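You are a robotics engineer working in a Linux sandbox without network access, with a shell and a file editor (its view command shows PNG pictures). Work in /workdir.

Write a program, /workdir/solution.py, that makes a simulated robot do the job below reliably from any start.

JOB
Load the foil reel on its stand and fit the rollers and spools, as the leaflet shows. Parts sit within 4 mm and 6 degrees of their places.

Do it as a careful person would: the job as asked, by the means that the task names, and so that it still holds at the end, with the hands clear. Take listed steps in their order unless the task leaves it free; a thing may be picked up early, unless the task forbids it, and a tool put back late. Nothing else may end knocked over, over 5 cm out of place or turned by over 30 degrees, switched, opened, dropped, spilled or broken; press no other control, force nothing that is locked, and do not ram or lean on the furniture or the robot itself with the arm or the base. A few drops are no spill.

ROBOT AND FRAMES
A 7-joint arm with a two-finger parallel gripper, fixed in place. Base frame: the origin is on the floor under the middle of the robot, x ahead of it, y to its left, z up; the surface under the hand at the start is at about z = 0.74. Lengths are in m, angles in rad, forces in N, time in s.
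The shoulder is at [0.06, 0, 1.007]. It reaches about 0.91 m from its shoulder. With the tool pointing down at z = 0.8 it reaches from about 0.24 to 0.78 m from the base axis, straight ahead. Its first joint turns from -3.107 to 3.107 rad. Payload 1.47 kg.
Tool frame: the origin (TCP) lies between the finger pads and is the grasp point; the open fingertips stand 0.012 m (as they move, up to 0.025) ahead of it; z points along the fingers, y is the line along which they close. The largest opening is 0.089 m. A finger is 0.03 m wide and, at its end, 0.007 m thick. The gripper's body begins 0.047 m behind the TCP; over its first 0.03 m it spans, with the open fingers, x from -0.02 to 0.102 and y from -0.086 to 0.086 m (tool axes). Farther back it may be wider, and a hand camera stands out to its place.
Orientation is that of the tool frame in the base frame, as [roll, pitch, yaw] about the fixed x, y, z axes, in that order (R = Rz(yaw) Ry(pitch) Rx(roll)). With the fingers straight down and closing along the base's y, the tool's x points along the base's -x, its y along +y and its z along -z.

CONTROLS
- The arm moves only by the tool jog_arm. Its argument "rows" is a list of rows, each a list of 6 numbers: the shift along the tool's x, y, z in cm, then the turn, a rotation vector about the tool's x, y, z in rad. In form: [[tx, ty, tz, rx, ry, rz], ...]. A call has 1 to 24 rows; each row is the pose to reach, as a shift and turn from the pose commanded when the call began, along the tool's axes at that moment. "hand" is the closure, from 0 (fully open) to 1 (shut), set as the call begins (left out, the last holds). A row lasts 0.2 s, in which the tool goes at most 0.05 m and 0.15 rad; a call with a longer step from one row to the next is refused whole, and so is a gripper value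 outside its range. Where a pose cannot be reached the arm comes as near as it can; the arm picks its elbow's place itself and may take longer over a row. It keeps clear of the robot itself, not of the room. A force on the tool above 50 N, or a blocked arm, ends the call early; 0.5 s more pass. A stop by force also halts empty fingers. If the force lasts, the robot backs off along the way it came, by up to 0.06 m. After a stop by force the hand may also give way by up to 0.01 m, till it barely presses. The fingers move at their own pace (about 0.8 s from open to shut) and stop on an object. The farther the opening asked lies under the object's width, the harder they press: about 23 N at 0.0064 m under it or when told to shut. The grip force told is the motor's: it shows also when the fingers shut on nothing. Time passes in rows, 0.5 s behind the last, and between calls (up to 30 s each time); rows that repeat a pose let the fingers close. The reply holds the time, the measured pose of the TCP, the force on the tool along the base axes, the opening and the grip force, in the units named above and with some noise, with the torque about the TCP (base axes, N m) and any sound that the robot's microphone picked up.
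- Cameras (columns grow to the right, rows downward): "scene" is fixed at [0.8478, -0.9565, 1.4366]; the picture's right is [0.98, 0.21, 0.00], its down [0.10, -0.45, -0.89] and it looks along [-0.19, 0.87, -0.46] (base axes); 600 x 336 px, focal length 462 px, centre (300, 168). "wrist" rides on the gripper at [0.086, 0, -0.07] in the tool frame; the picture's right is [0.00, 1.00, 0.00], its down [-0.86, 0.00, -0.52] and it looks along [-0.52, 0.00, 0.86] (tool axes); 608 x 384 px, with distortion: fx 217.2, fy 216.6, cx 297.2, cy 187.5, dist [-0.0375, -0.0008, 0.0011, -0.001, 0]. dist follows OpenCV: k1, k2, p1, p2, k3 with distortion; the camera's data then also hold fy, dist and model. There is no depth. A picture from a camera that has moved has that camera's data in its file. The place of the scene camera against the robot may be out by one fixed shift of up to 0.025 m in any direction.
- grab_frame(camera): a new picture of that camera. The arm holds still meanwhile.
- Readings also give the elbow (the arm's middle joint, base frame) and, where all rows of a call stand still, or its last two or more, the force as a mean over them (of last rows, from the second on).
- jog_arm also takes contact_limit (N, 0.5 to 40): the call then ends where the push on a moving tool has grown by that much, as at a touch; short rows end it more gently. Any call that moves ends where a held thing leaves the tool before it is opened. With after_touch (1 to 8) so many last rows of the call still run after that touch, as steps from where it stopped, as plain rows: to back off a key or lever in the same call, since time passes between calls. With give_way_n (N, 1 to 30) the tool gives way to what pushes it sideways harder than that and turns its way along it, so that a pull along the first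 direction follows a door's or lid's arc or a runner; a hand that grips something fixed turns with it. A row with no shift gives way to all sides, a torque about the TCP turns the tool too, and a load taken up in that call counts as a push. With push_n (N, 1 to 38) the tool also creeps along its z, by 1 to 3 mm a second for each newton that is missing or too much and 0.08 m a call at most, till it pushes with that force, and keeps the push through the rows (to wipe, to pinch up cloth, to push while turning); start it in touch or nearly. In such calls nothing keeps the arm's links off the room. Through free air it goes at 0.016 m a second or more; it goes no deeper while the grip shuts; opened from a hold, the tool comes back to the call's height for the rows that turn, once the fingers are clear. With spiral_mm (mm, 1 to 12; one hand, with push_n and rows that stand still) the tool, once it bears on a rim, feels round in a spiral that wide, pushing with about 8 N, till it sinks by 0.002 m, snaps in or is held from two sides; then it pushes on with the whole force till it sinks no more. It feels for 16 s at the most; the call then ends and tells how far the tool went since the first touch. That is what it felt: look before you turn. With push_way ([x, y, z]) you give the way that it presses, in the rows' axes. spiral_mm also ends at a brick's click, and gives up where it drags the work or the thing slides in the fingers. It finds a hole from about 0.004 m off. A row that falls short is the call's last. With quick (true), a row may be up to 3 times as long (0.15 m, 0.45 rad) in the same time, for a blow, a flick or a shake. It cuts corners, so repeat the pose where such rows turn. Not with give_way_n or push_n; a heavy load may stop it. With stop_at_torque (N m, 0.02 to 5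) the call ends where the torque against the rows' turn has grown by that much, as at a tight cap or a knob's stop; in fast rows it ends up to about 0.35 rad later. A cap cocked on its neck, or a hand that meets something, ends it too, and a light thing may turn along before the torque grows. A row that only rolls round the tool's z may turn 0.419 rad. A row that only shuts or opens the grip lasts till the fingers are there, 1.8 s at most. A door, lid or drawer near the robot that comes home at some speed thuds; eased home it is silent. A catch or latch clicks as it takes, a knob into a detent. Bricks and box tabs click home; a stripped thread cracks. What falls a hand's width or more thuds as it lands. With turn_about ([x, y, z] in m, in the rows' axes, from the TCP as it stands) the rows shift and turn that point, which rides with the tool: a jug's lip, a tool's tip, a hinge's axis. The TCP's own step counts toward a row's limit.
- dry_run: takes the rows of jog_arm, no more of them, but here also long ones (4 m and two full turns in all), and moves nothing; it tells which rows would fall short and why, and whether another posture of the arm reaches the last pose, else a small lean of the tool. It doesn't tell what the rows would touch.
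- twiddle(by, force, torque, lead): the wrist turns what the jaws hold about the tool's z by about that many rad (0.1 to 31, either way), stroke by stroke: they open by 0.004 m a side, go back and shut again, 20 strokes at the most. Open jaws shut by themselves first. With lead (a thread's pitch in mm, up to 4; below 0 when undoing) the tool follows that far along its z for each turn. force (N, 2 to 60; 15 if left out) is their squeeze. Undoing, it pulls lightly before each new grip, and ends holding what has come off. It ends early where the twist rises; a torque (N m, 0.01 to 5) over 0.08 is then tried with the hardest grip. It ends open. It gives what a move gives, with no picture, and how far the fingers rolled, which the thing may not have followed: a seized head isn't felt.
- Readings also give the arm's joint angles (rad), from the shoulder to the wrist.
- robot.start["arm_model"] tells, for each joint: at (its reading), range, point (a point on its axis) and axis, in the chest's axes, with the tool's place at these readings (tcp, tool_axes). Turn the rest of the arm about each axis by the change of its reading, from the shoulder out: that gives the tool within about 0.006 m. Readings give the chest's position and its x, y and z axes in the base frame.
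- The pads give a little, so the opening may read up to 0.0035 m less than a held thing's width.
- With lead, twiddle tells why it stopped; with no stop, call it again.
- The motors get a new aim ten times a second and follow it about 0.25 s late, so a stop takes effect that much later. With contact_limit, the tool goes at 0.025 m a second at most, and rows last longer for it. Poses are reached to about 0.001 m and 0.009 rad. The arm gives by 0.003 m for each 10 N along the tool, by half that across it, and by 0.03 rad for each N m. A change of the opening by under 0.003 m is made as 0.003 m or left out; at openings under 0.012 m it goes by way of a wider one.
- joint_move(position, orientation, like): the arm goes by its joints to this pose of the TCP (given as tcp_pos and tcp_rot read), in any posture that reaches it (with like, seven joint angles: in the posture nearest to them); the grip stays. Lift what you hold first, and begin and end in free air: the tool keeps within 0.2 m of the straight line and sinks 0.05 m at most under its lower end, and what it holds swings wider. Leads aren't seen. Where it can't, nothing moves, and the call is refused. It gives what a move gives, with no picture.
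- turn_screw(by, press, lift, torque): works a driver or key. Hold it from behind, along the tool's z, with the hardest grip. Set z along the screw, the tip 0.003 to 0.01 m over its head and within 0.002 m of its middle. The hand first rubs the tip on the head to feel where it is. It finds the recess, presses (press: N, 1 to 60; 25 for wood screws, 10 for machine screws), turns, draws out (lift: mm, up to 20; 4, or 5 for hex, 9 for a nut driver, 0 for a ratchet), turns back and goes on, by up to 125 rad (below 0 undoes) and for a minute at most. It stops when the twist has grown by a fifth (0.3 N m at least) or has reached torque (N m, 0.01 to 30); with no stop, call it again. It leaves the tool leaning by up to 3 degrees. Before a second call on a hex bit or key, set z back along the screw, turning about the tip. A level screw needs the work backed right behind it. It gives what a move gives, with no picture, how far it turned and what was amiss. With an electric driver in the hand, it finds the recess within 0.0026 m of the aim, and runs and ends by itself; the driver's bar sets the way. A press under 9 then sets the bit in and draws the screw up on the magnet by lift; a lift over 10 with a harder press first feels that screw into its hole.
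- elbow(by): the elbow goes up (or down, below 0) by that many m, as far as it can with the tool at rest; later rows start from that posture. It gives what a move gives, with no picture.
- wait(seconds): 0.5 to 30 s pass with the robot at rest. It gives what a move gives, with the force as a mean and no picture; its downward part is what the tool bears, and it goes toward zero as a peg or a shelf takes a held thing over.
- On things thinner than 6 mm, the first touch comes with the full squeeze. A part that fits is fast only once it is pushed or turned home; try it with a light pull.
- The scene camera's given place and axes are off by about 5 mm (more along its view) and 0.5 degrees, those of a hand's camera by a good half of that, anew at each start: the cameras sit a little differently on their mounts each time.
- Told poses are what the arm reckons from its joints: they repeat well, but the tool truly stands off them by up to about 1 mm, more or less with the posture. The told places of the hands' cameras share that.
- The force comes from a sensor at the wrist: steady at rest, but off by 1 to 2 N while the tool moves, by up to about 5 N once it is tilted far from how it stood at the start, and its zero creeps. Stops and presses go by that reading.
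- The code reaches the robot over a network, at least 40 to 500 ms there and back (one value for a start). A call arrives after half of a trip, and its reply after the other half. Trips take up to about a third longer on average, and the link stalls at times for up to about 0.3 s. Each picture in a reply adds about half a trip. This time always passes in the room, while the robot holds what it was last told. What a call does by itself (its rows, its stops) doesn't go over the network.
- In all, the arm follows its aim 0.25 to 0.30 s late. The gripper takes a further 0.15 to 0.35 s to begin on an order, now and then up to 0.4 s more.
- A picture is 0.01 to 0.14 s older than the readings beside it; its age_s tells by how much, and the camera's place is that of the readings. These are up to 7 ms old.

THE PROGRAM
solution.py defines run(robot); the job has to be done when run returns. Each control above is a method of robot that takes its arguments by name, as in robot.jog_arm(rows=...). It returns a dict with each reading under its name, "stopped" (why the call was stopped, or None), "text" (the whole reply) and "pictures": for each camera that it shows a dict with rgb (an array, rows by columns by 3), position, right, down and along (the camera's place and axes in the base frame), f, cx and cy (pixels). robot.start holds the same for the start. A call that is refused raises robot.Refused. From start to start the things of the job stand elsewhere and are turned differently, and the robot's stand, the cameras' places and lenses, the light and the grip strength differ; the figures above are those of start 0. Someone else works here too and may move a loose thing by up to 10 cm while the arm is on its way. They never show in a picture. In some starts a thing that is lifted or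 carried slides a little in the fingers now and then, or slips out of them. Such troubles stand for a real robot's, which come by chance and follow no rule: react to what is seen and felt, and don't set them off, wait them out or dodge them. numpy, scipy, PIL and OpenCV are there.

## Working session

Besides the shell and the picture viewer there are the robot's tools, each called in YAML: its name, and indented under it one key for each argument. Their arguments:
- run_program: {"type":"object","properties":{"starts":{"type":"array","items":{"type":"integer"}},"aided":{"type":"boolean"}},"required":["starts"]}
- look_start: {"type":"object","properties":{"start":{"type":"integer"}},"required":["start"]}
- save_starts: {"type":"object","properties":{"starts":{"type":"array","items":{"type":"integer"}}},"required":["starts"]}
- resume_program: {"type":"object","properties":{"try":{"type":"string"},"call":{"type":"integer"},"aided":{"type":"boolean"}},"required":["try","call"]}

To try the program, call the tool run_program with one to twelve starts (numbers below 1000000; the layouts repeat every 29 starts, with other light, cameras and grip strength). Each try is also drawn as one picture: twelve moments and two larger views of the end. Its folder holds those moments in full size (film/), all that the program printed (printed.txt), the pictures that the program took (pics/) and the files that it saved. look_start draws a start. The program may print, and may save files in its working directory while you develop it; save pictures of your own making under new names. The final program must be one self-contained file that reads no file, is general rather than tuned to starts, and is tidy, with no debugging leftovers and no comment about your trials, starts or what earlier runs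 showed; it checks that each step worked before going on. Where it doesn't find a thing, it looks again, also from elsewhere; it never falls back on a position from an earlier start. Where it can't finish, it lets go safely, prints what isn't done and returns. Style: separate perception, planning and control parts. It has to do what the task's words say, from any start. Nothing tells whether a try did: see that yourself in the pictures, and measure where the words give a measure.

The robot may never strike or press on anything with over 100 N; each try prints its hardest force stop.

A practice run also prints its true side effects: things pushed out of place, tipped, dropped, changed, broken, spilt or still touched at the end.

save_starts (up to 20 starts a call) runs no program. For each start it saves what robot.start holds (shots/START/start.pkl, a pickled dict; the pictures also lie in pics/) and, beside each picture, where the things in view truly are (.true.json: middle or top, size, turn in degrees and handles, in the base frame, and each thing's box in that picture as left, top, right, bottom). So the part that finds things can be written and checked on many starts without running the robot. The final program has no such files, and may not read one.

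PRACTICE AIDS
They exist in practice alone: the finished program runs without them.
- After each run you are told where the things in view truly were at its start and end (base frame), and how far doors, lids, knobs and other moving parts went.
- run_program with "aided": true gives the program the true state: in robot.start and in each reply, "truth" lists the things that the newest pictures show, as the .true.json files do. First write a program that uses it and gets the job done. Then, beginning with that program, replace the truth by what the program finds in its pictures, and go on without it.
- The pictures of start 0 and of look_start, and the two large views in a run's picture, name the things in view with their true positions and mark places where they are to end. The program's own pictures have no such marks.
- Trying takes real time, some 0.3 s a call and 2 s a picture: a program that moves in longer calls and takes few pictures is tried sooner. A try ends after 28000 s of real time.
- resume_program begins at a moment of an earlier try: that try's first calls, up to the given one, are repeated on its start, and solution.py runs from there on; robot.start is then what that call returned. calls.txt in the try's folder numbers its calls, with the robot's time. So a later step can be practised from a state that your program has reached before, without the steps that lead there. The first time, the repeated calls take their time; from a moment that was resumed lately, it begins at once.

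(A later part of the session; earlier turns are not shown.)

```bash
cd /workdir; cat src/c_perception.py
```

```text
# =============================================================================
# Perception
# =============================================================================

GAMMA = 1.7
BOARD_TINT = np.array([0.07, -0.25, 4.85])

# Tints are (log red/green, log blue/green, log green) less those of the board: (usual value, spread).
TINTS = {"board": ((0, 0, 0), (0.08, 0.08, 0.6)), "stand": ((-0.44, 0.29, -0.5), (0.13, 0.13, 0.9)),
         CORK: ((0.33, -0.42, -0.5), (0.08, 0.16, 0.7)), CONE: ((0.95, 0.0, -0.8), (0.25, 0.3, 1.2)),
         REEL: ((-0.13, 0.19, -0.1), (0.12, 0.07, 1.2)), COLLAR: ((0.2, -1.15, -0.5), (0.15, 0.35, 1.0)),
         PIN: ((0.14, -1.1, -0.1), (0.12, 0.35, 0.5)), ROLLER: ((-0.09, 0.2, -1.1), (0.13, 0.12, 0.45)),
         SPOOL: ((-0.04, 0.12, 0.2), (0.07, 0.05, 0.35))}


class View:
    """A picture with its camera; for the wrist camera also the hand that shows in it."""

    def __init__(self, picture, tool=None, opening=MAX_OPENING):
        rgb = picture["rgb"].astype(np.float32)
        self.light = cv2.GaussianBlur((rgb / 255) ** GAMMA, (0, 0), 0.6)
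        self.tint = np.log(cv2.GaussianBlur(rgb, (0, 0), 0.8) + 2) @ np.float32([[1, 0, 0], [-1, -1, 1], [0, 1, 0]])
        self.size = np.array(rgb.shape[1::-1])
        left, _, right = np.linalg.svd(np.column_stack([picture["right"], picture["down"], picture["along"]]))
        self.told = pose(left @ right, 1000 * np.array(picture["position"]))
        self.focal = np.array([picture["f"], picture.get("fy", picture["f"])])
        self.centre = np.array([picture["cx"], picture["cy"]]) - 0.5
        self.lens = np.array(picture.get("dist", np.zeros(5)), float)
        self.told_tool = tool
        self.hand = [] if tool is None else finger_solids(opening) + [HOUSING]
        self.camera, self.tool, self.board = self.told, tool, np.eye(4)

    def place(self, board, mount):
        """Takes the board to stand at this pose, and the camera to sit off its told place by mount."""
        self.board = board
        self.camera = invert(board) @ self.told @ mount
        self.tool = None if self.told_tool is None else invert(board) @ self.told_tool

    @property
    def eye(self):
        return self.camera[:3, 3]

    def project(self, points):
        local = (points - self.eye) @ self.camera[:3, :3]
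        x, y = (local[..., k] / np.maximum(local[..., 2], 0.5) for k in (0, 1))
        k1, k2, p1, p2, k3 = self.lens
        r2 = np.minimum(x * x + y * y, 6)
        gain = 1 + r2 * (k1 + r2 * (k2 + r2 * k3))
        xy = np.clip(x * y, -3, 3)
        bent = np.stack([x * gain + 2 * p1 * xy + p2 * (r2 + 2 * np.minimum(x * x, 6)),
                         y * gain + 2 * p2 * xy + p1 * (r2 + 2 * np.minimum(y * y, 6))], -1)
        return np.clip(bent * self.focal + self.centre, -3000, 3000)

    def inside(self, pixels, margin=4):
        return np.all((pixels > margin) & (pixels < self.size - 1 - margin), -1)

    def ground(self, pixels, height):
        """Where the pixels' rays meet the level plane at that height."""
        flat = cv2.undistortPoints(((np.reshape(pixels, (-1, 1, 2)) - self.centre) / self.focal), np.eye(3), self.lens)
        rays = np.column_stack([flat[:, 0], np.ones(len(flat))]) @ self.camera[:3, :3].T
        return self.eye + rays * (height - self.eye[2]) / np.minimum(rays[:, 2:], -1e-3)

    def shows(self, points, hiders, hand_margin=1.5):
        """Which of the points lie in the picture with neither a hider nor the hand in front."""
        clear = self.inside(self.project(points))
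        if not clear.any():
            return clear
        middle = points[clear].mean(0)
        span, way = np.linalg.norm(points[clear] - middle, axis=1).max(), middle - self.eye
        for solid in hiders:
            nearest = self.eye + way * np.clip((solid.middle - self.eye) @ way / (way @ way), 0, 1)
            if np.linalg.norm(solid.middle - nearest) < solid.reach + span:
                clear[clear] = ~solid.hides(self.eye, points[clear])
        for solid in self.hand:
            back = invert(self.tool)
            clear[clear] = ~solid.hides(apply(back, self.eye), apply(back, points[clear]), -hand_margin)
        return clear

    def outline(self, solids, hiders, hand_margin=1.5):
        """Points and tangents on the visible edges of the solids, a few pixels apart."""
        pieces = [solid.edges(self.eye, max(np.linalg.norm(solid.middle - self.eye) / 90, solid.reach / 40))
                  for solid in solids]
        points, tangents = (np.vstack(column) for column in zip(*pieces))
        clear = np.abs(np.sum(tangents * unit(points - self.eye), 1)) < 0.97
        clear[clear] = self.shows(points[clear], hiders, hand_margin)
        return points[clear], tangents[clear]

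    def match(self, points, tangents, reach):
        """For each edge point: how far its image moves across the edge per mm of shift,
        by how many pixels the picture's edge lies off it, and how distinct that edge is."""
        if not len(points):
            return np.zeros((0, 3)), np.zeros(0), np.zeros(0)
        pixels = self.project(points)
        slopes = np.stack([self.project(points + 0.01 * axis) - pixels for axis in np.eye(3)], -1) / 0.01
        along = unit(np.einsum("nij,nj->ni", slopes, tangents))
        across = along[:, ::-1] * [1, -1]
        steps = np.arange(-reach - 1, reach + 1.01, 0.5)
        lines = (pixels[:, None] + steps[:, None] * across[:, None]).astype(np.float32)
        profile = sum(cv2.remap(self.light, lines + side * along[:, None].astype(np.float32), None, cv2.INTER_CUBIC,
                                borderMode=cv2.BORDER_REPLICATE) for side in (-1, 0, 1)) / 3
        level = np.maximum(profile.mean(1, keepdims=True), 1e-3)
        rise = np.linalg.norm((profile[:, 2:] - profile[:, :-2]) * 255 / GAMMA * level ** (1 / GAMMA - 1), axis=2)
        peaks = (rise[:, 1:-1] > rise[:, :-2]) & (rise[:, 1:-1] >= rise[:, 2:])
        appeal = peaks * np.minimum(rise[:, 1:-1], 25) * np.exp(-(steps[2:-2] / reach) ** 2)
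        row, best = np.arange(len(points)), appeal.argmax(1) + 1
        before, top, after = rise[row, best - 1], rise[row, best], rise[row, best + 1]
        offsets = steps[best + 1] + np.clip(0.25 * (before - after) / np.minimum(before - 2 * top + after, -1e-6), -1, 1)
        distinct = np.clip((top - 2) / 8, 0, 1) * (appeal.max(1) > 0) * self.inside(pixels, 2)
        return np.einsum("ni,nij->nj", across, slopes), offsets, distinct

    def agreement(self, points, tangents, slack=0.7):
        """The share of the edge points that the picture bears out."""
        _, offsets, distinct = self.match(points, tangents, max(2, round(2 * slack)))
        return float(np.sum(distinct * np.exp(-0.5 * (offsets / slack) ** 2)) / (len(points) + 3))

    def cover(self, solids, at=None, margin=0):
        """The pixels that the solids cover."""
        mask = np.zeros(self.size[::-1], np.uint8)
        for hull in (hull for solid in solids for hull in solid.hulls()):
            hull = hull if at is None else apply(at, hull)
            if np.all((hull - self.eye) @ self.camera[:3, 2] > 1):
                cv2.fillConvexPoly(mask, cv2.convexHull(np.round(8 * self.project(hull)).astype(np.int32)), 1, shift=3)
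        return cv2.dilate(mask, np.ones((2 * margin + 1,) * 2, np.uint8)) > 0

    def likeness(self, name, white=BOARD_TINT):
        """How much each pixel has the named tint, from 0 to 1."""
        usual, spread = TINTS[name]
        return np.exp(-0.5 * np.sum(((self.tint - white - usual) / spread) ** 2, -1)).astype(np.float32)


def twist_rows(points, slopes, pivot):
    """How the edges' images move when the points shift and turn along the pivot frame's axes."""
    return np.hstack([slopes @ pivot[:3, :3], np.cross(points - pivot[:3, 3], slopes) @ pivot[:3, :3]])


def robust_step(rows, offsets, weights, spreads, so_far, reach):
    """The step that best explains the offsets, with outliers played down and the total held to its spreads."""
    step, firmness = np.zeros(len(spreads)), 1 / np.square(spreads)
    for _ in range(5):
        trust = weights / (1 + ((offsets - rows @ step) / max(0.45, reach / 4)) ** 2) ** 2
        step = np.linalg.solve(rows.T @ (trust[:, None] * rows) + np.diag(firmness),
                               rows.T @ (trust * offsets) - firmness * so_far)
    return step


def spreads_of(shifts, degrees):
    return np.maximum(np.r_[np.broadcast_to(shifts, 3), rad(np.broadcast_to(degrees, 3))], 1e-6)


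def fit_part(views, kind, guess, pivot, spreads, hiders, reaches=(5, 3, 2, 1.5), hand_margin=1.5):
    """The pose near the guess at which the part's edges fit the views, and how well they then agree."""
    def outlines(at):
        solid = kind.solid(at)
        return [view.outline([solid], hiders + [solid], hand_margin) for view in views]

    moved, at = np.zeros(6), guess
    for reach in reaches:
        seen = outlines(at)
        matches = [view.match(*edges, reach) for view, edges in zip(views, seen)]
        slopes, offsets, distinct = (np.concatenate(column) for column in zip(*matches))
        rows = twist_rows(np.vstack([points for points, _ in seen]), slopes, pivot @ shift(moved[:3]))
        moved += robust_step(rows, offsets, distinct, spreads, moved, reach)
        at = pivot @ nudge(moved) @ invert(pivot) @ guess
    seen = outlines(at)
    counts = [len(points) + 1e-3 for points, _ in seen]
    return at, float(np.average([view.agreement(*edges) for view, edges in zip(views, seen)], weights=counts))


def level_pivot(at):
    """A frame in the middle of a resting part with z up and x along the part."""
    return frame(at[:3, 3], Z, at[:3, 2])


def support_height(point):
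    return PLATE_Z if STAND[0].distance(point * [1, 1, 0] + Z) < 0 else 0.0 if BOARD.distance(point * [1, 1, 0] - Z) < 0 else TABLE_Z


def board_template():
    """Points that tell the board's pose by their tints: (tint, points, weight)."""
    def grid(xs, ys, z):
        return np.array([(x, y, z) for x in xs for y in ys], float)

    rim = [grid((-150, 112), range(-100, 130, 30), 0), grid(range(-120, 90, 30), (-128, 150), 0)]
    cones = [apply(part.cradle, grid((-20, 0, 20), (-20, 0, 20), 0)) for part in job_parts() if part.kind is CONE]
    edges = [grid(range(-420, 440, 60), (-y, y), z) for y, z in ((160, 0), (195, TABLE_Z))]
    return [("stand", np.vstack([grid(range(-120, 90, 25), range(-100, 130, 25), PLATE_Z),
                                 grid([-122], (60, 80, 100), 70), grid([-122], (65, 95), 105)]), 2.0),
            ("stand", np.vstack(rim), -1.0), (CONE, np.vstack(cones), 0.7),
            (ROLLER, grid(range(-370, -280, 20), (-54, -119), 11), 0.3),
            ("board", edges[0], 0.7), ("board", edges[1], -0.7)]


def guess_boards(view):
    """Likely poses of the board in the base frame, from the tints in one view: (score, pose), best first."""
    view.place(np.eye(4), np.eye(4))
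    template = board_template()
    free = ~view.cover(view.hand, view.tool, 2)
    maps = {name: cv2.GaussianBlur(np.sqrt(view.likeness(name)) * free, (0, 0), 1.5) for name, _, _ in template}

    def best_of(places, middle, shifts, turns):
        poses = np.array([shift(middle + (dx, dy, 0)) @ turn(rad(yaw) * Z) @ places
                          for dx in shifts for dy in shifts for yaw in turns])
        scores = 0
        for name, points, weight in template:
            pixels = view.project(points @ poses[:, :3, :3].transpose(0, 2, 1) + poses[:, None, :3, 3])
            u, v = np.moveaxis(np.clip(np.round(pixels), 0, view.size - 1).astype(int), -1, 0)
            scores = scores + weight * np.mean((maps[name][v, u] - 0.3) * view.inside(pixels, 0) * free[v, u], 1)
        return scores.max(), poses[scores.argmax()]

    count, _, stats, centres = cv2.connectedComponentsWithStats((maps["stand"] > 0.55).astype(np.uint8))
    guesses = []
    for blob in sorted(range(1, count), key=lambda k: -stats[k, cv2.CC_STAT_AREA])[:3]:
        middle = view.ground(centres[blob], BOARD_LEVEL + 30)[0] - 30 * Z
        score, board = best_of(np.eye(4), middle, range(-75, 76, 25), range(0, 360, 8))
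        for size in (8, 3):
            score, board = best_of(pose(board[:3, :3]), board[:3, 3], size * np.arange(-3, 4), size / 5 * np.arange(-3, 4))
        guesses.append((score, board))
    return sorted(guesses, key=lambda guess: -guess[0])


class Scene:
    """What is known of the board, the camera's mount and the parts, and how views add to it."""

    SURE = 0.42  # the agreement from which a fit is believed

    def __init__(self):
        self.board, self.mount = np.eye(4), np.eye(4)
        self.white = BOARD_TINT
        self.parts = job_parts()

    def solids(self, without=None):
        known = [part.solid() for part in self.parts if part.pose is not None and part is not without]
        return STAND + HOLDERS + CRADLES + known

    def align(self, views, board_spreads, mount_spreads, stages, held=()):
        """Fits the stand's edges in the views: by the board's pose, the mount and an error of each view.

        Each stage gives the reach of the search for edges in pixels, and the spread of a view's error in mm.
        """
        moved = np.zeros((len(views) + 2, 6))
        board, mount = self.board, self.mount

        def outline(k):
            self.board, self.mount = board @ nudge(moved[0]), mount @ nudge(moved[1])
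            camera = views[k].told @ self.mount
            views[k].place(camera @ nudge(-moved[k + 2]) @ invert(camera) @ self.board, self.mount)
            hiders = self.solids() + [kind.solid(views[k].tool @ hold) for kind, hold in held]
            return views[k].outline(STAND + HOLDERS + [BOARD_RIM], hiders)

        for reach, slack in stages:
            blocks = []
            for k, view in enumerate(views):
                points, tangents = outline(k)
                slopes, offsets, distinct = view.match(points, tangents, reach)
                rows = np.zeros((len(points),) + moved.shape)
                rows[:, 0] = twist_rows(points, slopes, np.eye(4))
                rows[:, 1] = rows[:, k + 2] = -twist_rows(points, slopes, view.camera)
                doubt = np.where(points[:, 2] < -1, 0.2, 1)  # the board's rim is bevelled
                blocks.append((rows.reshape(len(points), moved.size), offsets, distinct * doubt))
            rows, offsets, weights = (np.concatenate(column) for column in zip(*blocks))
            spreads = np.concatenate([board_spreads, mount_spreads] + [spreads_of(slack, 0.1 + slack / 30)] * len(views))
            moved += robust_step(rows, offsets, weights, spreads, moved.ravel(), reach).reshape(-1, 6)
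        return [view.agreement(*outline(k)) for k, view in enumerate(views)]

    def find_board(self, view):
        """Finds the board in a view from above; tells whether the stand's edges bear it out."""
        stages = [(reach, 0) for reach in (9, 7, 5, 4, 3, 2, 2)]
        for _, self.board in guess_boards(view):
            if self.align([view], spreads_of(20, (0.3, 0.3, 3)), spreads_of(0, 0), stages)[0] > 0.5:
                return True
        return False

    def calibrate(self, views):
        """Finds the camera's mount together with the board's pose, and the board's tint."""
        stages = [(16, 2), (14, 2), (12, 2), (9, 2), (7, 2), (5, 2), (4, 1), (3, 0.5), (2, 0.5), (1.5, 0.5)]
        agreements = self.align(views, spreads_of(10, (0.15, 0.15, 2)), spreads_of(4, 0.5), stages)
        spots = np.array([(x, y, 0.1) for x in range(-420, 421, 20) for y in range(-160, 161, 20)])
        pixels = [np.round(view.project(spots[view.shows(spots, self.solids(), 6)])).astype(int) for view in views]
        self.white = np.median(np.vstack([view.tint[p[:, 1], p[:, 0]] for view, p in zip(views, pixels)]), 0)
        return min(agreements)

    def register(self, view, held=()):
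        """Settles where a new view was taken from, as far as the stand shows in it."""
        self.align([view], spreads_of(0, 0), spreads_of(0, 0), [(3, 0.5), (2, 0.5), (1.5, 0.5)], held)
        return view

    def in_sight(self, part, at, view):
        """The share of the part's edges, of those that it does not hide itself, that the view would show."""
        solid = part.kind.solid(at)
        points, _ = solid.edges(view.eye, 3)
        return view.shows(points[~solid.hides(view.eye, points)], self.solids(part)).mean()

    def tinted(self, kind, at, view):
        """How much of the part's tint the view shows where the part would be."""
        points = apply(at, kind.tinted.surface(max(2, kind.radius / 6)))
        pixels = np.round(view.project(points[view.shows(points, [])])).astype(int)
        usual, spread = TINTS[kind]
        off = (view.tint[pixels[:, 1], pixels[:, 0]] - self.white - usual) / spread
        return np.sum(np.sum(off ** 2, 1) < 5) / (len(pixels) + 1)

    def check(self, part, guess, views, spreads):
        """The part's pose near the guess if the views bear it out, else None."""
        views = [view for view in views if self.in_sight(part, guess, view) > 0.3]
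        if views:
            at, agreement = fit_part(views, part.kind, guess, level_pivot(guess), spreads, self.solids(part))
            if agreement > self.SURE and max(self.tinted(part.kind, at, view) for view in views) > 0.2:
                return at
        return None

    def blobs(self, part, view):
        """Patches of the part's tint that no known thing accounts for, the largest first."""
        mask = view.likeness(part.kind, self.white) > 0.2
        mask &= ~view.cover(view.hand, view.tool, 3) & ~view.cover([s for s in self.solids(part) if s is not STAND[0]], margin=1)
        mask = cv2.morphologyEx(mask.astype(np.uint8), cv2.MORPH_OPEN, np.ones((2, 2), np.uint8))
        mask = cv2.morphologyEx(mask, cv2.MORPH_CLOSE, np.ones((5, 5), np.uint8))
        count, labels, stats, centres = cv2.connectedComponentsWithStats(mask)
        found = []
        for k in range(1, count):
            spot = view.ground(centres[k], part.kind.radius)[0]
            usual = part.kind.face * (view.focal[0] / np.linalg.norm(spot - view.eye)) ** 2
            size = stats[k, cv2.CC_STAT_AREA] / usual
            if 0.15 < size < 6 and np.all(np.abs(spot[:2] - SEARCH_MIDDLE) < SEARCH_HALF):
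                found.append((abs(np.log(size)), labels == k, centres[k]))
        return [entry[1:] for entry in sorted(found, key=lambda entry: entry[0])[:4]]

    def resting_guesses(self, part, view, blob, centre):
        """Ways in which the part could lie to make that patch: (merit, pose), best first."""
        kind, guesses = part.kind, []
        for tilt, height in kind.rests:
            for yaw in rad(np.arange(0, 180 if kind.reversible else 360, 10)) if tilt % 180 else [0]:
                at = turn(yaw * Z) @ turn(rad(tilt) * Y)
                offset = at[:3, :3] @ kind.tinted.middle
                floor = support_height(view.ground(centre, height)[0])
                at[:3, 3] = view.ground(centre, floor + height + offset[2])[0] - offset
                cover, solid = view.cover([kind.tinted], at), kind.solid(at)
                overlap = np.count_nonzero(cover & blob) / np.count_nonzero(cover | blob)
                points, tangents = solid.edges(view.eye, max(1.5, kind.radius / 8))
                clear = ~solid.hides(view.eye, points)
                guesses.append((overlap + view.agreement(points[clear], tangents[clear], 1.5), at))
        return sorted(guesses, key=lambda guess: -guess[0])

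    def search(self, part, views):
        """The part's pose, wherever it shows in the views; None if it does not."""
        best, most = None, self.SURE
        hiders = self.solids(part) + [BOARD]
        for view in views:
            for blob, centre in self.blobs(part, view):
                for _, guess in self.resting_guesses(part, view, blob, centre)[:5]:
                    at, _ = fit_part([view], part.kind, guess, level_pivot(guess), spreads_of((8, 8, 1), (2, 3, 10)), hiders)
                    seen = [other for other in views if other is view or self.in_sight(part, at, other) > 0.4]
                    spreads = spreads_of((8, 8, 4), (2, 10, 10)) if len(seen) > 1 else spreads_of((8, 8, 1), (2, 3, 10))
                    at, agreement = fit_part(seen, part.kind, at, level_pivot(at), spreads, hiders, (6, 4, 3, 2, 1.5))
                    merit = agreement + 0.03 * len(seen)
                    if merit > most and self.tinted(part.kind, at, view) > 0.3:
                        best, most = at, merit
        return best

    def fit_held(self, part, hold, view):
        """The part's pose in the hand, near the supposed one; None if the view does not bear it out."""
        guess = view.tool @ hold
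        grip = apply(guess, np.clip(apply(invert(hold), [0, 0, 10])[2], -part.kind.half_length, part.kind.half_length) * Z)
        pivot = frame(grip, guess[:3, 2], np.cross(view.tool[:3, 1], guess[:3, 2]))
        spreads = spreads_of((3, 1.5, 3), (2, 4, 0)) if part.kind is REEL else spreads_of((3, 0.4, 3), (1, 4, 0))

        def fit(start):
            return fit_part([view], part.kind, start, pivot, spreads, self.solids(part), (6, 4, 3, 2, 1.5), 0)

        at, agreement = fit(guess)
        if agreement < self.SURE + 0.1:
            starts = [pivot @ shift(x, 0, z) @ turn(rad(lean) * Y) @ invert(pivot) @ guess
                      for x, z, lean in itertools.product((-5, 0, 5), (-5, 0, 5), (-10, 0, 10))]
            at, agreement = max(map(fit, starts), key=lambda result: result[1])
        return invert(view.tool) @ at if agreement > self.SURE else None
```

```bash
cd /workdir; cat src/d_planning.py
```

```text
# =============================================================================
# Planning
# =============================================================================

class Kinematics:
    """The arm's joints, from the robot's own description; poses are in the base frame."""

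    LOW = np.array([-2.9, -1.0, -0.1, 0.45, -2.5, -1.2, -2.93])
    HIGH = np.array([2.9, 1.9, 0.1, 3.06, 2.5, 2.85, 2.93])
    STRAIGHT_WRIST = 0.2
    MOVING = [0, 1, 3, 4, 5, 6]  # the third joint stays at zero, which keeps the elbow up

    def __init__(self, start):
        model = start["arm_model"]
        chest = pose(np.array(start["chest axes"], float).T, 1000 * np.array(start["chest position"]))
        self.at = np.array(model["at"])
        self.points = apply(chest, 1000 * np.array(model["point"]))
        self.axes = unit(np.array(model["axis"]) @ chest[:3, :3].T)
        self.tool = tool_pose(start)
        self.shoulder = self.points[1]
        self.camera = invert(self.tool) @ View(start["pictures"]["wrist"]).told

    def forward(self, joints):
        """Tool poses, and a point on and the direction of each joint's axis, for rows of joint angles."""
        T = np.tile(np.eye(4), (len(joints), 1, 1))
        points, axes = [], []
        for point, axis, angle in zip(self.points, self.axes, (joints - self.at).T):
            points.append(T[:, :3, :3] @ point + T[:, :3, 3])
            axes.append(T[:, :3, :3] @ axis)
            cross = np.cross(np.eye(3), axis)
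            R = np.eye(3) + np.sin(angle)[:, None, None] * cross + (1 - np.cos(angle))[:, None, None] * (cross @ cross)
            T[:, :3, 3] += np.einsum("nij,nj->ni", T[:, :3, :3], point - R @ point)
            T[:, :3, :3] = T[:, :3, :3] @ R
        return T @ self.tool, np.stack(points, 1), np.stack(axes, 1)

    def track(self, goals, seeds, rounds=16):
        """The joint angles near the seeds that reach the goals, and what each posture costs."""
        joints = np.array(seeds, float)
        joints[:, 2] = 0
        reached = np.zeros(len(joints), bool)
        for _ in range(rounds):
            todo = np.flatnonzero(~reached)
            if not len(todo):
                break
            T, points, axes = self.forward(joints[todo])
            twist = Rotation.from_matrix(goals[todo, :3, :3] @ T[:, :3, :3].transpose(0, 2, 1)).as_rotvec()
            error = np.hstack([(goals[todo, :3, 3] - T[:, :3, 3]) / 300, twist])
            J = np.concatenate([np.cross(axes, T[:, None, :3, 3] - points) / 300, axes], 2)[:, self.MOVING]
            step = (J @ np.linalg.solve(J.transpose(0, 2, 1) @ J + 2e-4 * np.eye(6), error[..., None]))[..., 0]
            step *= 0.6 / np.maximum(np.abs(step).max(1, keepdims=True), 0.6)
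            joints[np.ix_(todo, self.MOVING)] += step
            joints[:, 3] = np.maximum(joints[:, 3], self.LOW[3] - 0.03)
            reached[todo] = np.abs(error).max(1) < 1e-3
        margins = np.column_stack([np.minimum(joints - self.LOW, self.HIGH - joints)[:, self.MOVING],
                                   np.abs(joints[:, 5]) - self.STRAIGHT_WRIST])
        cost = 6 * np.sum(np.maximum(0.35 - margins, 0) ** 2, 1) + 0.05 * joints[:, 4] ** 2 + 0.2 * (joints[:, 5] < 0)
        return joints, np.where(reached & (margins.min(1) > 0), cost, np.inf)

    def solve_with_wrist(self, goals, bend):
        wrist = goals[:, :3, 3] - 230 * goals[:, :3, 2] - self.shoulder
        heading = np.arctan2(wrist[:, 1], wrist[:, 0])
        outward = np.column_stack([np.cos(heading), np.sin(heading), 0 * heading])
        pointing = goals[:, :3, 2]
        ahead, aside = np.sum(pointing * outward, 1), np.cross(outward, pointing)[:, 2]
        elbow = np.interp(np.linalg.norm(wrist, axis=1), [250, 450, 600, 700], [2.7, 2.0, 1.3, 0.8])
        dip = np.interp(elbow, [0.8, 2.7], [0.3, 1.2])
        seeds = np.column_stack([
            heading, dip + np.pi / 2 - elbow, 0 * heading, elbow,
            np.arctan2(bend * aside, bend * (-np.cos(dip) * pointing[:, 2] - np.sin(dip) * ahead)),
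            bend * np.arccos(np.clip(np.cos(dip) * ahead - np.sin(dip) * pointing[:, 2], -0.9, 0.95)), 0 * heading])
        turned = self.forward(seeds)[0][:, :3, :3].transpose(0, 2, 1) @ goals[:, :3, :3]
        seeds[:, 6] = np.arctan2(turned[:, 1, 0] - turned[:, 0, 1], turned[:, 0, 0] + turned[:, 1, 1])
        joints, _ = self.track(goals, seeds)
        joints[:, [4, 6]] = (joints[:, [4, 6]] + np.pi) % (2 * np.pi) - np.pi
        return self.track(goals, joints, 1)

    def solve(self, goals):
        """An easy posture for each goal, and its cost (infinite where there is none)."""
        goals = np.array(goals)
        joints, cost = self.solve_with_wrist(goals, 1)
        poor = np.flatnonzero((cost > 0.5) & (joints[:, 5] < 1.3) & (joints[:, 3] > 1.5))
        if len(poor):
            other, price = self.solve_with_wrist(goals[poor], -1)
            better = price < cost[poor]
            joints[poor[better]], cost[poor[better]] = other[better], price[better]
        return joints, cost

    def links(self, joints):
        """Centres and radii of balls that cover the wrist and the forearm."""
        T, points, axes = self.forward(joints)
        balls = [(T[:, :3, 3] - back * T[:, :3, 2], 50) for back in (175, 215, 255)]
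        balls += [(points[:, 4] - back * axes[:, 4], 55) for back in (70, 150, 230, 310)]
        balls += [(points[:, 4], 72), (points[:, 3], 75)]
        return np.stack([centre for centre, _ in balls], 1), np.array([radius for _, radius in balls])


class Room:
    """How far the points of the work space are from the nearest of some solids, kept on a grid."""

    CORNER, STEP, SHAPE = np.array([-600.0, -270.0, -22.0]), 2.5, np.array([500, 264, 128])
    RANGE, GRAIN = 25.0, 0.2

    def __init__(self, solids, base=None):
        self.grid = np.full(self.SHAPE, self.RANGE / self.GRAIN, np.int8) if base is None else base.grid.copy()
        self.bulky = [solid for solid in solids if solid.reach > 18] + ([] if base is None else base.bulky)
        for solid in solids:
            low, high = (np.clip(np.ceil((corner - self.CORNER) / self.STEP), 0, self.SHAPE).astype(int)
                         for corner in (solid.corners.min(0) - self.RANGE, solid.corners.max(0) + self.RANGE))
            for x in range(low[0], high[0], 16):
                cells = np.s_[x:min(x + 16, high[0]), low[1]:high[1], low[2]:high[2]]
                distance = solid.distance(self.CORNER + self.STEP * np.moveaxis(np.mgrid[cells], 0, -1))
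                self.grid[cells] = np.minimum(self.grid[cells], np.round(np.maximum(distance, -9) / self.GRAIN))

    def gaps(self, cloud, poses):
        """The least distance of the cloud from the solids, at each of the poses."""
        poses = np.array(poses)
        turns = (poses[:, :3, :3] / self.STEP).astype(np.float32)
        cells = turns @ cloud.T.astype(np.float32) + ((poses[:, :3, 3] - self.CORNER) / self.STEP)[..., None].astype(np.float32)
        cells = np.clip(cells, 0, (self.SHAPE - 1).astype(np.float32)[:, None])
        index = (cells + 0.5).astype(np.int32)
        distance = self.grid[index[:, 0], index[:, 1], index[:, 2]].astype(np.float32)
        least = distance.min(1, keepdims=True)
        close = (distance < least + 2 / self.GRAIN) & (np.abs(least * self.GRAIN - 4) < 6)
        distance[close] = ndimage.map_coordinates(self.grid, cells.transpose(1, 0, 2)[:, close], np.float32, order=1)
        return distance.min(1) * self.GRAIN

    def ball_gap(self, centres, radii):
        return min((solid.distance(centres) - radii).min() for solid in self.bulky)


class Grasp:
    """A way to hold a part: its pose in the tool frame and the opening at which the pads touch it."""

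    def __init__(self, hold, width, cost=0.0):
        self.hold, self.width, self.cost = hold, width, cost


def on_pad(points, tip, margin):
    """The share of the points (tool x and z) that lie on the pad by at least the margin."""
    return np.mean((np.abs(points[:, 0]) < PAD_HALF - margin) & (points[:, 2] < tip - margin)
                   & (points[:, 2] > tip - PAD_LENGTH + margin))


def round_grasps(kind):
    """Grasps across a round stretch, with the tool leaning along the part's axis by various angles."""
    grasps = []
    for (low, high, radius), lean in itertools.product(kind.sections, range(-180, 180, 15)):
        tip, turned = tip_ahead(2 * radius), turn(rad(lean) * Y)
        stretch = np.linspace(max(low, (low + high) / 2 - 18), min(high, (low + high) / 2 + 18), 13)
        for across, deep in itertools.product((-12, -7, 0, 7, 12), (4, 6.5, 10, 15, 21)):
            hold = shift(across, 0, tip - deep) @ turned @ shift(0, 0, -(low + high) / 2)
            line = apply(hold, stretch[:, None] * Z)
            shares = [on_pad(line, tip, margin) for margin in (0, 2, 4, 6)]
            if shares[0] < 0.65:
                continue
            ends = on_pad(line[[0, -1]], tip, 1) if kind is SPOOL else 1  # only its flanges touch the pads
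            lever = abs(apply(hold, kind.balance * Z)[0])
            cost = 3 * (1 - np.mean(shares)) + 1.5 * (1 - ends) + 0.01 * lever + 0.3 * abs(np.sin(2 * rad(lean)))
            grasps.append(Grasp(hold, 2 * radius, cost + 0.005 * abs(deep - 12)))
    return grasps


def wall_grasps(kind):
    """Grasps of the reel by its wall, one finger in the core, the tool askew so as to pass the shaft."""
    grasps = []
    for skew, deep, camera, inner in itertools.product((35, 40, 45, 50), (2, 4, 6), (-1, 1), (-1, 1)):
        a = rad(skew)
        half_chord = PAD_HALF / np.cos(a) + deep * np.tan(a) / 2
        level = np.sqrt(kind.bore ** 2 - half_chord ** 2)
        width = kind.radius - level
        pointing = np.array([np.sin(a) * camera, 0, -np.cos(a)])
        tip = np.array([camera * (half_chord - PAD_HALF * np.cos(a)), level + width / 2,
                        kind.half_length - deep - PAD_HALF * np.sin(a)])
        tool = frame(tip - tip_ahead(width) * pointing, pointing, -camera * inner * np.cross(Y, pointing))
        grasps.append(Grasp(invert(tool), width, 2 / deep + 0.01 * skew))
    return grasps


def end_grasps(kind):
    """Grasps by the end faces, good only for moving a part to a better place."""
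    width = 2 * kind.half_length
    if width > MAX_OPENING - 12:
        return []
    return [Grasp(frame([across, 0, tip_ahead(width) - deep], side * Y), width, 1 + 4 / deep)
            for across, deep, side in itertools.product((-8, 0, 8), (4, 7, 11), (-1, 1))]


@functools.lru_cache(maxsize=None)
def grasps_of(kind):
    """The grasps of a kind in which no more of the hand than the pads comes near it, best first."""
    grasps = []
    for grasp in wall_grasps(kind) if kind is REEL else round_grasps(kind):
        gap = kind.solid(grasp.hold).distance(hand_cloud(grasp.width + 6)).min()
        if gap > 1.2:
            grasp.cost += 0.4 * max(2.5 - gap, 0)
            grasps.append(grasp)
    return sorted(grasps, key=lambda grasp: grasp.cost)


class Move:
    """A tool pose with its posture; where a part is taken or left, also the opening to come and go with."""

    def __init__(self, tool, joints, cost=0.0):
        self.tool, self.joints, self.cost = tool, joints, cost
        self.gape = None


class Planner:
    """Chooses grasps, postures and paths, in the board frame, from what the scene holds."""

    STAND_OFF, LIFT, FREE = 42.0, 25.0, 18.0

    def __init__(self, kinematics, scene):
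        self.kinematics, self.scene = kinematics, scene
        self.fixtures = Room([s for s in STAND + HOLDERS if s.reach > 3] + CRADLES + KEEP_OUT + [BOARD, TABLE])

    def room(self, without=None):
        return Room([p.solid() for p in self.scene.parts if p.pose is not None and p is not without], self.fixtures)

    def in_base(self, poses):
        return self.scene.board @ np.array(poses)

    def arm_gap(self, room, joints):
        centres, radii = self.kinematics.links(np.array(joints))
        from_column = np.linalg.norm((centres[:, :3] - self.kinematics.shoulder)[..., :2], axis=-1).min() - 150
        return min(room.ball_gap(apply(invert(self.scene.board), centres), radii), from_column)

    def follow(self, poses, joints):
        """The postures along the poses, starting from joints; None where the arm cannot follow."""
        path, cost = self.kinematics.track(self.in_base(poses), np.tile(joints, (len(poses), 1)))
        return path if np.isfinite(cost).all() and np.abs(np.diff(path, axis=0)).max() < 0.3 else None

    @staticmethod
    def line(tool, offset, spacing=8.0):
        count = int(np.linalg.norm(offset) / spacing) + 2
        return [shift(share * np.asarray(offset)) @ tool for share in np.linspace(0, 1, count)]

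    # ----- taking and leaving parts

    @staticmethod
    def spins(poses):
        """The poses turned all round their z axes, one of each with its x axis as far up as it goes."""
        return np.array([at @ turn(roll * Z) for at in poses for roll in
                         np.arctan2(at[2, 1], at[2, 0]) * (abs(at[2, 2]) < 0.95) + rad(np.arange(0, 360, 10))])

    @staticmethod
    def squeeze_cost(gap):
        return np.where(gap > 0.8, 0.05 * np.maximum(6 - gap, 0) ** 2, np.inf)

    def options(self, grasps, spins, room):
        """For each grasp, the tool poses on the spins that are free and in reach, cheapest first."""
        tools = spins[None] @ np.array([invert(grasp.hold) for grasp in grasps])[:, None]
        up = tools[..., 2, :]
        cost = 0.5 * (1 + up[..., 2]) + 0.3 * np.abs(up[..., 1]) + np.maximum(-up[..., 0], 0)
        cost[(up[..., 2] > 0.2) | (up[..., 3] - 47 * up[..., 2] - 40 * np.abs(up[..., 1]) < TABLE_Z)] = np.inf
        tight = np.zeros(cost.shape)
        for k, grasp in enumerate(grasps):
            hopeful = np.isfinite(cost[k])
            if hopeful.any():
                tight[k, hopeful] = self.squeeze_cost(room.gaps(hand_cloud(grasp.width + 4)[::3], tools[k, hopeful]))
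        hopeful = np.isfinite(cost + tight)
        joints = np.zeros(cost.shape + (7,))
        if hopeful.any():
            joints[hopeful], strain = self.kinematics.solve(self.in_base(tools[hopeful]))
            cost[hopeful] += strain
        return [[(cost[g, k] + tight[g, k], Move(tools[g, k], joints[g, k], cost[g, k]))
                 for k in np.argsort(cost[g] + tight[g]) if np.isfinite(cost[g, k] + tight[g, k])]
                for g in range(len(grasps))]

    def vet(self, move, grasp, kind, room, carry, spares):
        """What it costs in tight spots to come with open jaws to a part's pose and to carry it by carry."""
        back, carried = self.line(move.tool, -self.STAND_OFF * move.tool[:3, 2]), self.line(move.tool, carry)
        least = room.gaps(hand_cloud(grasp.width), carried).min()
        solid = kind.solid(grasp.hold)
        best = np.inf
        for spare in spares if least > 0.8 else ():
            gape = min(grasp.width + spare, MAX_OPENING)
            own = min(solid.distance(hand_cloud(gape) - way * Z).min() for way in (0, 8, 16, 28))
            cost = (self.squeeze_cost(min(least, room.gaps(hand_cloud(gape), back).min()))
                    + self.squeeze_cost(own + 6 - min(spares[0] / 2, 5)))
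            if own > 1 and cost < best:
                best, move.gape = float(cost), gape
        if np.isfinite(best):
            paths = [self.follow(poses, move.joints) for poses in (back, carried)]
            if any(path is None for path in paths) or self.arm_gap(room, np.vstack(paths)) < 8:
                return np.inf
        return best

    def cheapest(self, options, ceiling, *terms):
        best = None
        for hope, move in options:
            if hope >= ceiling - 0.05:
                break
            move.cost += self.vet(move, *terms)
            if move.cost < ceiling:
                best, ceiling = move, move.cost
        return best

    def transfer(self, part, grasps, source, goals, carry, room):
        """The best of the grasps to take the part from source to one of the goals: (grasp, take, leave)."""
        sources = self.spins([source, source @ turn(np.pi * X)] if part.kind is REEL else [source])
        goals = self.spins(goals)
        best, ceiling, patience = None, np.inf, 4
        for first in range(0, len(grasps), 30):
            batch = grasps[first:first + 30]
            patience -= best is not None
            if batch[0].cost > ceiling - 0.2 or patience == 0:
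                break
            pairs = [(g, t) for g, t in zip(batch, self.options(batch, sources, room)) if t]
            leaves = self.options([g for g, _ in pairs], goals, room) if pairs else []
            hopes = [(g.cost + t[0][0] + s[0][0], g, t, s) for (g, t), s in zip(pairs, leaves) if s]
            for hope, grasp, takes, leaves in sorted(hopes, key=lambda entry: entry[0]):
                if hope > ceiling - 0.1:
                    break
                left = ceiling - grasp.cost
                take = self.cheapest(takes, left - leaves[0][0], grasp, part.kind, room, self.LIFT * Z, (16, 11, 7))
                leave = take and self.cheapest(leaves, left - take.cost, grasp, part.kind, room, carry, (9, 6, 4))
                if leave:
                    best, ceiling = (grasp, take, leave), grasp.cost + take.cost + leave.cost
        return best

    def plan(self, part, source=None):
        """How to take the part from where it is straight to its seat; None if no grasp does both."""
        seats = [part.seat, part.seat @ turn(np.pi * X)] if part.kind.reversible else [part.seat]
        source = part.pose if source is None else source
        return self.transfer(part, grasps_of(part.kind), source, seats, -part.run * part.way, self.room(part))

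    def relocation(self, part):
        """How to take the part and set it down where a straight plan exists; None if there is no such way."""
        kind, room = part.kind, self.room(part)
        foot = apply(invert(self.scene.board), self.kinematics.shoulder)
        spots = np.array([(x, y, 0.0) for x in range(-380, 381, 20) for y in range(-120, 121, 20)])
        others = [s for s in self.scene.solids(part) if s.reach > 3]
        clear = np.min([solid.distance(spots + 5 * Z) for solid in others], 0) - kind.body.reach
        merit = np.minimum(clear, 55) - 0.15 * np.abs(np.linalg.norm((spots - foot)[:, :2], axis=1) - 560)
        merit -= 0.02 * np.linalg.norm(spots - part.pose[:3, 3], axis=1)
        chosen = []
        for k in np.argsort(-merit):
            if clear[k] > 8 and len(chosen) < 3 and all(np.linalg.norm(spots[k] - spot) > 70 for spot in chosen):
                chosen.append(spots[k])
        grasps = sorted(grasps_of(kind) + end_grasps(kind), key=lambda grasp: grasp.cost)
        for spot, (tilt, height) in itertools.product(chosen, kind.rests[:2]):
            goals = [shift(spot + height * Z) @ turn(yaw * Z) @ turn(rad(tilt) * Y)
                     for yaw in (rad(np.arange(0, 360, 45)) if tilt % 180 else [0])]
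            goals = [goal for goal in goals if self.plan(part, goal)]
            goals += [goal @ turn(np.pi * X) for goal in goals if kind.reversible]
            plan = goals and self.transfer(part, grasps, part.pose, goals, self.LIFT * Z, room)
            if plan:
                return plan
        return None

    # ----- looking and travelling

    def lookout(self, target, way, distance, joints, cloud, room):
        """A pose from which the hand's camera sees the target from about that far, looking about that way."""
        aim = frame(target, way)
        views = [(aim @ turn(rad(off) * np.array([np.cos(side), np.sin(side), 0])) @ turn(roll * Z)
                  @ shift(0, 0, -distance * far) @ turn(-rad(10) * X), 0.04 * off + 2 * (far - 1))
                 for off in (0, 15, 30) for side in rad(np.arange(0, 360 if off else 1, 60))
                 for roll in rad(np.arange(0, 360, 20)) for far in (1, 1.2, 1.5)]
        tools = np.array([camera for camera, _ in views]) @ invert(self.kinematics.camera)
        postures, cost = self.kinematics.solve(self.in_base(tools))
        cost += [price for _, price in views] + 0.7 * (1 + tools[:, 2, 2]) + 0.1 * np.abs(postures - joints).max(1)
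        for k in np.argsort(cost)[:np.isfinite(cost).sum()]:
            if room.gaps(cloud[::3], tools[[k]])[0] > self.FREE + 2 and self.arm_gap(room, postures[[k]]) > 25:
                return Move(tools[k], postures[k])
        return None

    def exits(self, move, cloud, room):
        """Ways straight out into free air from a move, as (length, the move at their end)."""
        gap = room.gaps(cloud, [move.tool])[0]
        found = [(0, move)] if gap > self.FREE else []
        back = -move.tool[:3, 2]
        inward = unit((apply(invert(self.scene.board), self.kinematics.shoulder) - move.tool[:3, 3]) * [1, 1, 0])
        for extra, way in enumerate((Z, back, unit(Z + back), unit(Z + inward), unit(Z + X))):
            poses = [shift(length * way) @ move.tool for length in range(0, 211, 7)]
            gaps = room.gaps(cloud[::2], poses)
            joints, cost = self.kinematics.track(self.in_base(poses), np.tile(move.joints, (len(poses), 1)))
            jumps = np.abs(np.diff(joints, axis=0, prepend=joints[:1])).max(1)
            sound = np.cumprod((gaps > min(gap, 7) - 1) & np.isfinite(cost) & (jumps < 0.25))
            found += [(7 * k + 3 * extra, Move(poses[k], joints[k])) for k in (2, 4, 7, 11, 16, 22, 30)
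                      if sound[k] and gaps[k] > self.FREE]
        return found

    def swing_is_free(self, start, end, cloud, room):
        joints = np.linspace(start, end, int(np.abs(end - start).max() / 0.025) + 2)
        tools = invert(self.scene.board) @ self.kinematics.forward(joints)[0]
        return (tools[:, 2, 3].min() > TABLE_Z and tools[:, 2, 2].max() < 0.4
                and all(room.gaps(cloud[::4], tools[k::3]).min() > self.FREE - 4 for k in range(min(3, len(tools))))
                and self.arm_gap(room, joints[::2]) > 10)

    def route(self, start, goal, cloud, room):
        """A way from start to goal: (end of the straight way out, postures to swing through, start of the way in)."""
        pairs = sorted(itertools.product(self.exits(start, cloud, room), self.exits(goal, cloud, room)),
                       key=lambda pair: pair[0][0] + pair[1][0] + 0.5 * max(pair[0][0], pair[1][0]))
        for raised in (0, 0.25, 0.5):
            for (_, out), (_, entry) in pairs[:400 if raised == 0 else 100]:
                middle = (out.joints + entry.joints) / 2 + raised * np.array([0, -1, 0, 0.3, 0, 0, 0])
                corners = [out.joints, middle, entry.joints] if raised else [out.joints, entry.joints]
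                legs = list(zip(corners, corners[1:]))
                if all(self.swing_is_free(a, b, cloud, room) for a, b in legs):
                    postures = [q for a, b in legs for q in np.linspace(a, b, self.pieces(a, b) + 1)[1:]]
                    return out, postures, entry
        return None

    @staticmethod
    def pieces(start, end):
        """Into how many moves a swing is cut, so that each stays near a straight line."""
        return int(np.max(np.abs(end - start) / [0.9, 0.9, 0.9, 1.2, 1.2, 1.2, 3.0])) + 1
```

```bash
cd /workdir; cat src/e_control.py src/f_job.py
```

```text
# =============================================================================
# Control
# =============================================================================

class Arm:
    """The robot's controls, in mm and poses of the base frame."""

    MOST_ROWS = 24

    def __init__(self, robot):
        self.robot, self.reading = robot, robot.start

    @property
    def tool(self):
        return tool_pose(self.reading)

    @property
    def joints(self):
        return np.array(self.reading["joint angles"], float)

    @property
    def opening(self):
        return 1000 * self.reading["opening"]

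    def jog(self, poses, **options):
        """Goes through the poses, one to a row; tells whether the call ran to its end."""
        steps = [invert(self.tool) @ at for at in poses]
        rows = [[*map(float, step[:3, 3] / 10), *map(float, turn_vector(step))] for step in steps]
        self.reading = self.robot.jog_arm(rows=rows, **options)
        return not self.reading["stopped"]

    def glide(self, goal, stride=25.0, **options):
        """Goes straight to the goal, by stride mm a row; tells whether nothing stopped it."""
        while True:
            start = self.tool
            way = invert(start) @ goal
            count = int(max(np.linalg.norm(way[:3, 3]) / stride, np.linalg.norm(turn_vector(way)) / 0.1)) + 1
            if not self.jog([between(start, goal, (k + 1) / count) for k in range(min(count, self.MOST_ROWS))], **options):
                return False
            if count <= self.MOST_ROWS:
                return True
            if np.linalg.norm(self.tool[:3, 3] - start[:3, 3]) < stride:
                return False

    def miss(self, goal):
        """How far the tool is from the goal, with a degree counting as a mm."""
        way = invert(self.tool) @ goal
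        return max(np.linalg.norm(way[:3, 3]), np.degrees(np.linalg.norm(turn_vector(way))))

    def settle(self, goal, within=0.15):
        """Takes up what is left of the way to a goal in free air."""
        for _ in range(3):
            if self.miss(goal) > within:
                self.glide(goal, 5.0)
        return self.miss(goal) < 2

    def swing(self, goal, joints):
        orientation = Rotation.from_matrix(goal[:3, :3]).as_euler("xyz")
        self.reading = self.robot.joint_move(position=(goal[:3, 3] / 1000).tolist(), orientation=orientation.tolist(),
                                             like=joints.tolist())
        return not self.reading["stopped"]

    def set_opening(self, opening):
        self.jog([self.tool], hand=float(np.clip(1 - opening / MAX_OPENING, 0, 1)))

    def feel(self):
        """The force and the torque on the tool at rest."""
        self.reading = self.robot.wait(seconds=0.5)
        return np.array(self.reading["ft_force"], float), np.array(self.reading["ft_torque"], float)

    def view(self, opening=None):
        picture = self.robot.grab_frame(camera="wrist")["pictures"]["wrist"]
        return View(picture, self.tool, self.opening if opening is None else opening)


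# =============================================================================
# The job
# =============================================================================

class Setback(Exception):
    """A step did not work; the part is tried again from a fresh look."""


def heading(azimuth, dip):
    return np.array([np.cos(rad(dip)) * np.cos(rad(azimuth)), np.cos(rad(dip)) * np.sin(rad(azimuth)), -np.sin(rad(dip))])


def ring_search(pitch, rings):
    """Offsets in a plane on a honeycomb, from the middle outwards."""
    points = [pitch * np.array([i + j / 2, j * 0.866]) for i in range(-rings, rings + 1) for j in range(-rings, rings + 1)]
    return sorted((p for p in points if np.hypot(*p) < pitch * (rings + 0.1)),
                  key=lambda p: (round(np.hypot(*p), 3), np.arctan2(p[1], p[0])))


class Job:
    """Runs the steps, in the board frame."""

    TRIES = 6
    STIFFNESS = 6.7  # N for each mm that the arm gives sideways

    def __init__(self, robot):
        self.robot = robot
        self.arm, self.scene = Arm(robot), Scene()
        self.planner = Planner(Kinematics(robot.start), self.scene)
        self.board = None  # the board's pose by the newest view
        self.held = None   # (part, grasp)

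    # ----- moving and looking

    @property
    def tool(self):
        return invert(self.board) @ self.arm.tool

    def cloud(self):
        cloud = hand_cloud(max(self.arm.opening, 19))
        if self.held:
            part, grasp = self.held
            cloud = np.vstack([cloud, apply(grasp.hold, part.kind.cloud)])
        return cloud

    def glide(self, tool, *pace, **options):
        return self.arm.glide(self.board @ tool, *pace, **options)

    def near(self, move, offset):
        """The move shifted by an offset."""
        tool = shift(offset) @ move.tool
        return Move(tool, self.planner.kinematics.track(self.planner.in_base([tool]), [move.joints])[0][0])

    def travel(self, goal):
        """Goes to the goal through free air."""
        start = Move(self.tool, self.arm.joints)
        route = self.planner.route(start, goal, self.cloud(), self.planner.room())
        if route is None:
            raise Setback("no free way there")
        out, postures, entry = route
        done = out is start or self.glide(out.tool, 15)
        for joints in postures[:-1]:
            done = done and self.arm.swing(self.planner.kinematics.forward(joints[None])[0][0], joints)
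        done = done and self.arm.swing(self.board @ entry.tool, entry.joints)
        if not (done and (entry is goal or self.glide(goal.tool, 12))):
            raise Setback("the arm was stopped on its way")

    def look(self):
        held = [(self.held[0].kind, self.held[1].hold)] if self.held else []
        view = self.scene.register(self.arm.view(self.held[1].width + 1 if self.held else None), held)
        self.board = view.board
        return view

    def go_to_see(self, target, way, distance):
        move = self.planner.lookout(np.array(target, float), way, distance, self.arm.joints, self.cloud(), self.planner.room())
        if move is None:
            raise Setback("no pose to look from")
        self.travel(move)

    def views_of(self, *sights):
        views = []
        for target, azimuth, dip, distance in sights:
            self.go_to_see(target, heading(azimuth, dip), distance)
            views.append(self.look())
        return views

    # ----- the survey

    def survey(self):
        scene = self.scene
        first = View(self.robot.start["pictures"]["wrist"], self.arm.tool, self.arm.opening)
        if not scene.find_board(first):
            raise Setback("the stand was not found")
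        self.board = scene.board
        for part in scene.parts:
            part.pose = part.cradle
        views = [first]
        for azimuth, dip in ((180, 42), (270, 82), (90, 50), (0, 45)):
            self.go_to_see((-20, 10, 30), heading(azimuth, dip), 220)
            views.append(self.arm.view())
        scene.calibrate(views)
        self.board = scene.board
        views += self.views_of(((290, 10, 0), 30, 70, 270), ((330, 10, 0), 200, 65, 270))
        for part in scene.parts:
            if part.cradle is not None:
                part.pose = scene.check(part, part.cradle, views, spreads_of(2, 2))
        for part in scene.parts:
            if part.pose is None:
                part.pose = scene.search(part, views[::-1])

    def find(self, part):
        """Looks for a part all over the work."""
        part.pose = None
        for x in (290, -290, 0):
            views = self.views_of(((x, 0, 0), 30, 70, 290), ((x, 0, 0), 200, 65, 290))
            part.pose = self.scene.search(part, views)
            if part.pose is not None:
                return
        raise Setback("it was not found")

    # ----- taking a part

    def pick(self, part, grasp, take):
        self.arm.set_opening(take.gape)
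        self.travel(self.near(take, -self.planner.STAND_OFF * take.tool[:3, 2]))
        view = self.look()
        seen = self.scene.check(part, part.pose, [view], spreads_of((4, 4, 0.7), (0.5, 1, 6)))
        if seen is None:
            part.pose = None
            raise Setback("it is not where it was")
        tool, part.pose = seen @ invert(part.pose) @ take.tool, seen
        self.arm.settle(self.board @ shift(-self.planner.STAND_OFF * tool[:3, 2]) @ tool, 0.3)
        if not self.glide(tool, 3.0, contact_limit=6):
            self.glide(shift(-self.planner.STAND_OFF * tool[:3, 2]) @ tool, 10)
            raise Setback("the fingers touched something")
        self.arm.set_opening(grasp.width - 8)
        self.arm.feel()
        if abs(self.arm.opening - grasp.width + 1) > 4:
            self.let_go(take.gape)
            raise Setback("the fingers did not close on it")
        self.held, part.pose = (part, Grasp(grasp.hold, grasp.width)), None
        self.glide(shift(self.planner.LIFT * Z) @ self.tool, 5)

    def let_go(self, gape):
        self.arm.set_opening(gape)
        self.held = None
        self.glide(self.tool @ shift(0, 0, -self.planner.STAND_OFF), 4.0, contact_limit=10)

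    def aim(self, leave):
        """The tool pose that puts the held part, as it now shows in the hand, where leave was to put it."""
        part, grasp = self.held
        goal = leave.tool @ leave.hold
        hold = self.scene.fit_held(part, grasp.hold, self.look())
        if hold is None:
            raise Setback("it does not show in the hand")
        grasp.hold = hold
        at = leave.tool @ hold
        upright = turn(np.cross(at[:3, 2], goal[:3, 2]))
        return shift(goal[:3, 3]) @ upright @ shift(-at[:3, 3]) @ leave.tool

    # ----- seating a part

    def insert(self, part, seated):
        """Runs the held part along its way until it is home."""
        way = part.way
        sides = frame([0, 0, 0], way)[:3, :2]
        tare, _ = self.arm.feel()
        offsets = iter(ring_search(0.45 if way @ X else 0.9, 3)[1:])
        centre, aside = np.zeros(3), np.zeros(3)
        for _ in range(80):
            left = (seated[:3, 3] - self.tool[:3, 3]) @ way
            slow = left < 12 or left > part.run - 36
            stride = 0.6 if slow else 2.5
            to = max(left - 14, -1.5) if slow else max(left - 45, 8)
            free = self.glide(shift(centre + aside - to * way) @ seated, stride, contact_limit=8)
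            force, torque = self.arm.feel()
            push = (force - tare) @ self.board[:3, :3]
            left = (seated[:3, 3] - self.tool[:3, 3]) @ way
            note("insert", left=left, free=free, push=push, torque=torque @ self.board[:3, :3], off=self.tool[:3, 3] - seated[:3, 3], text=self.arm.reading["stopped"])
            if left < 2 and (not free or to < 0 or push @ way < -3):
                return
            if not free or push @ way < -6:
                self.glide(shift(-2 * way) @ self.tool, 1.0)
                offset = next(offsets, None)
                if offset is None:
                    break
                aside = sides @ offset
                self.glide(shift(centre + aside - (left + 2) * way) @ seated, 1.0)
            else:
                sideways = push - (push @ way) * way
                centre = self.tool[:3, 3] - seated[:3, 3] + left * way + sideways / self.STIFFNESS * (np.linalg.norm(sideways) > 1.2)
                aside = np.zeros(3)
        raise Setback("it would not go in")

    def seat(self, part, leave):
        self.travel(self.near(leave, -part.run * part.way))
        for _ in range(2):
            seated = self.aim(leave)
            self.arm.settle(self.board @ shift(-part.run * part.way) @ seated)
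        self.insert(part, seated)
        self.let_go(leave.gape)
        part.pose = self.scene.check(part, part.seat, [self.look()], spreads_of(3, 3))
        note("seated", error=None if part.pose is None else invert(part.seat) @ part.pose)
        part.pose, part.seated = part.seat, True

    def put_down(self, part, leave):
        self.travel(self.near(leave, self.planner.LIFT * Z))
        down = self.aim(leave)
        self.glide(shift(3 * Z) @ down, 3.0, contact_limit=5)
        self.glide(shift(-1.5 * Z) @ down, 0.5, contact_limit=2)
        at = self.tool @ self.held[1].hold
        self.let_go(leave.gape)
        part.pose = at

    def fit(self, part):
        if part.pose is None:
            self.find(part)
        plan = self.planner.plan(part)
        straight = plan is not None
        plan = plan or self.planner.relocation(part)
        if plan is None:
            raise Setback("no grasp reaches it")
        grasp, take, leave = plan
        leave.hold = grasp.hold
        self.pick(part, grasp, take)
        if straight:
            self.seat(part, leave)
        else:
            self.put_down(part, leave)

    def run(self):
        self.survey()
        for part in self.scene.parts:
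            for _ in range(2):
                if not part.seated:
                    self.fit(part)


def run(robot):
    Job(robot).run()
```

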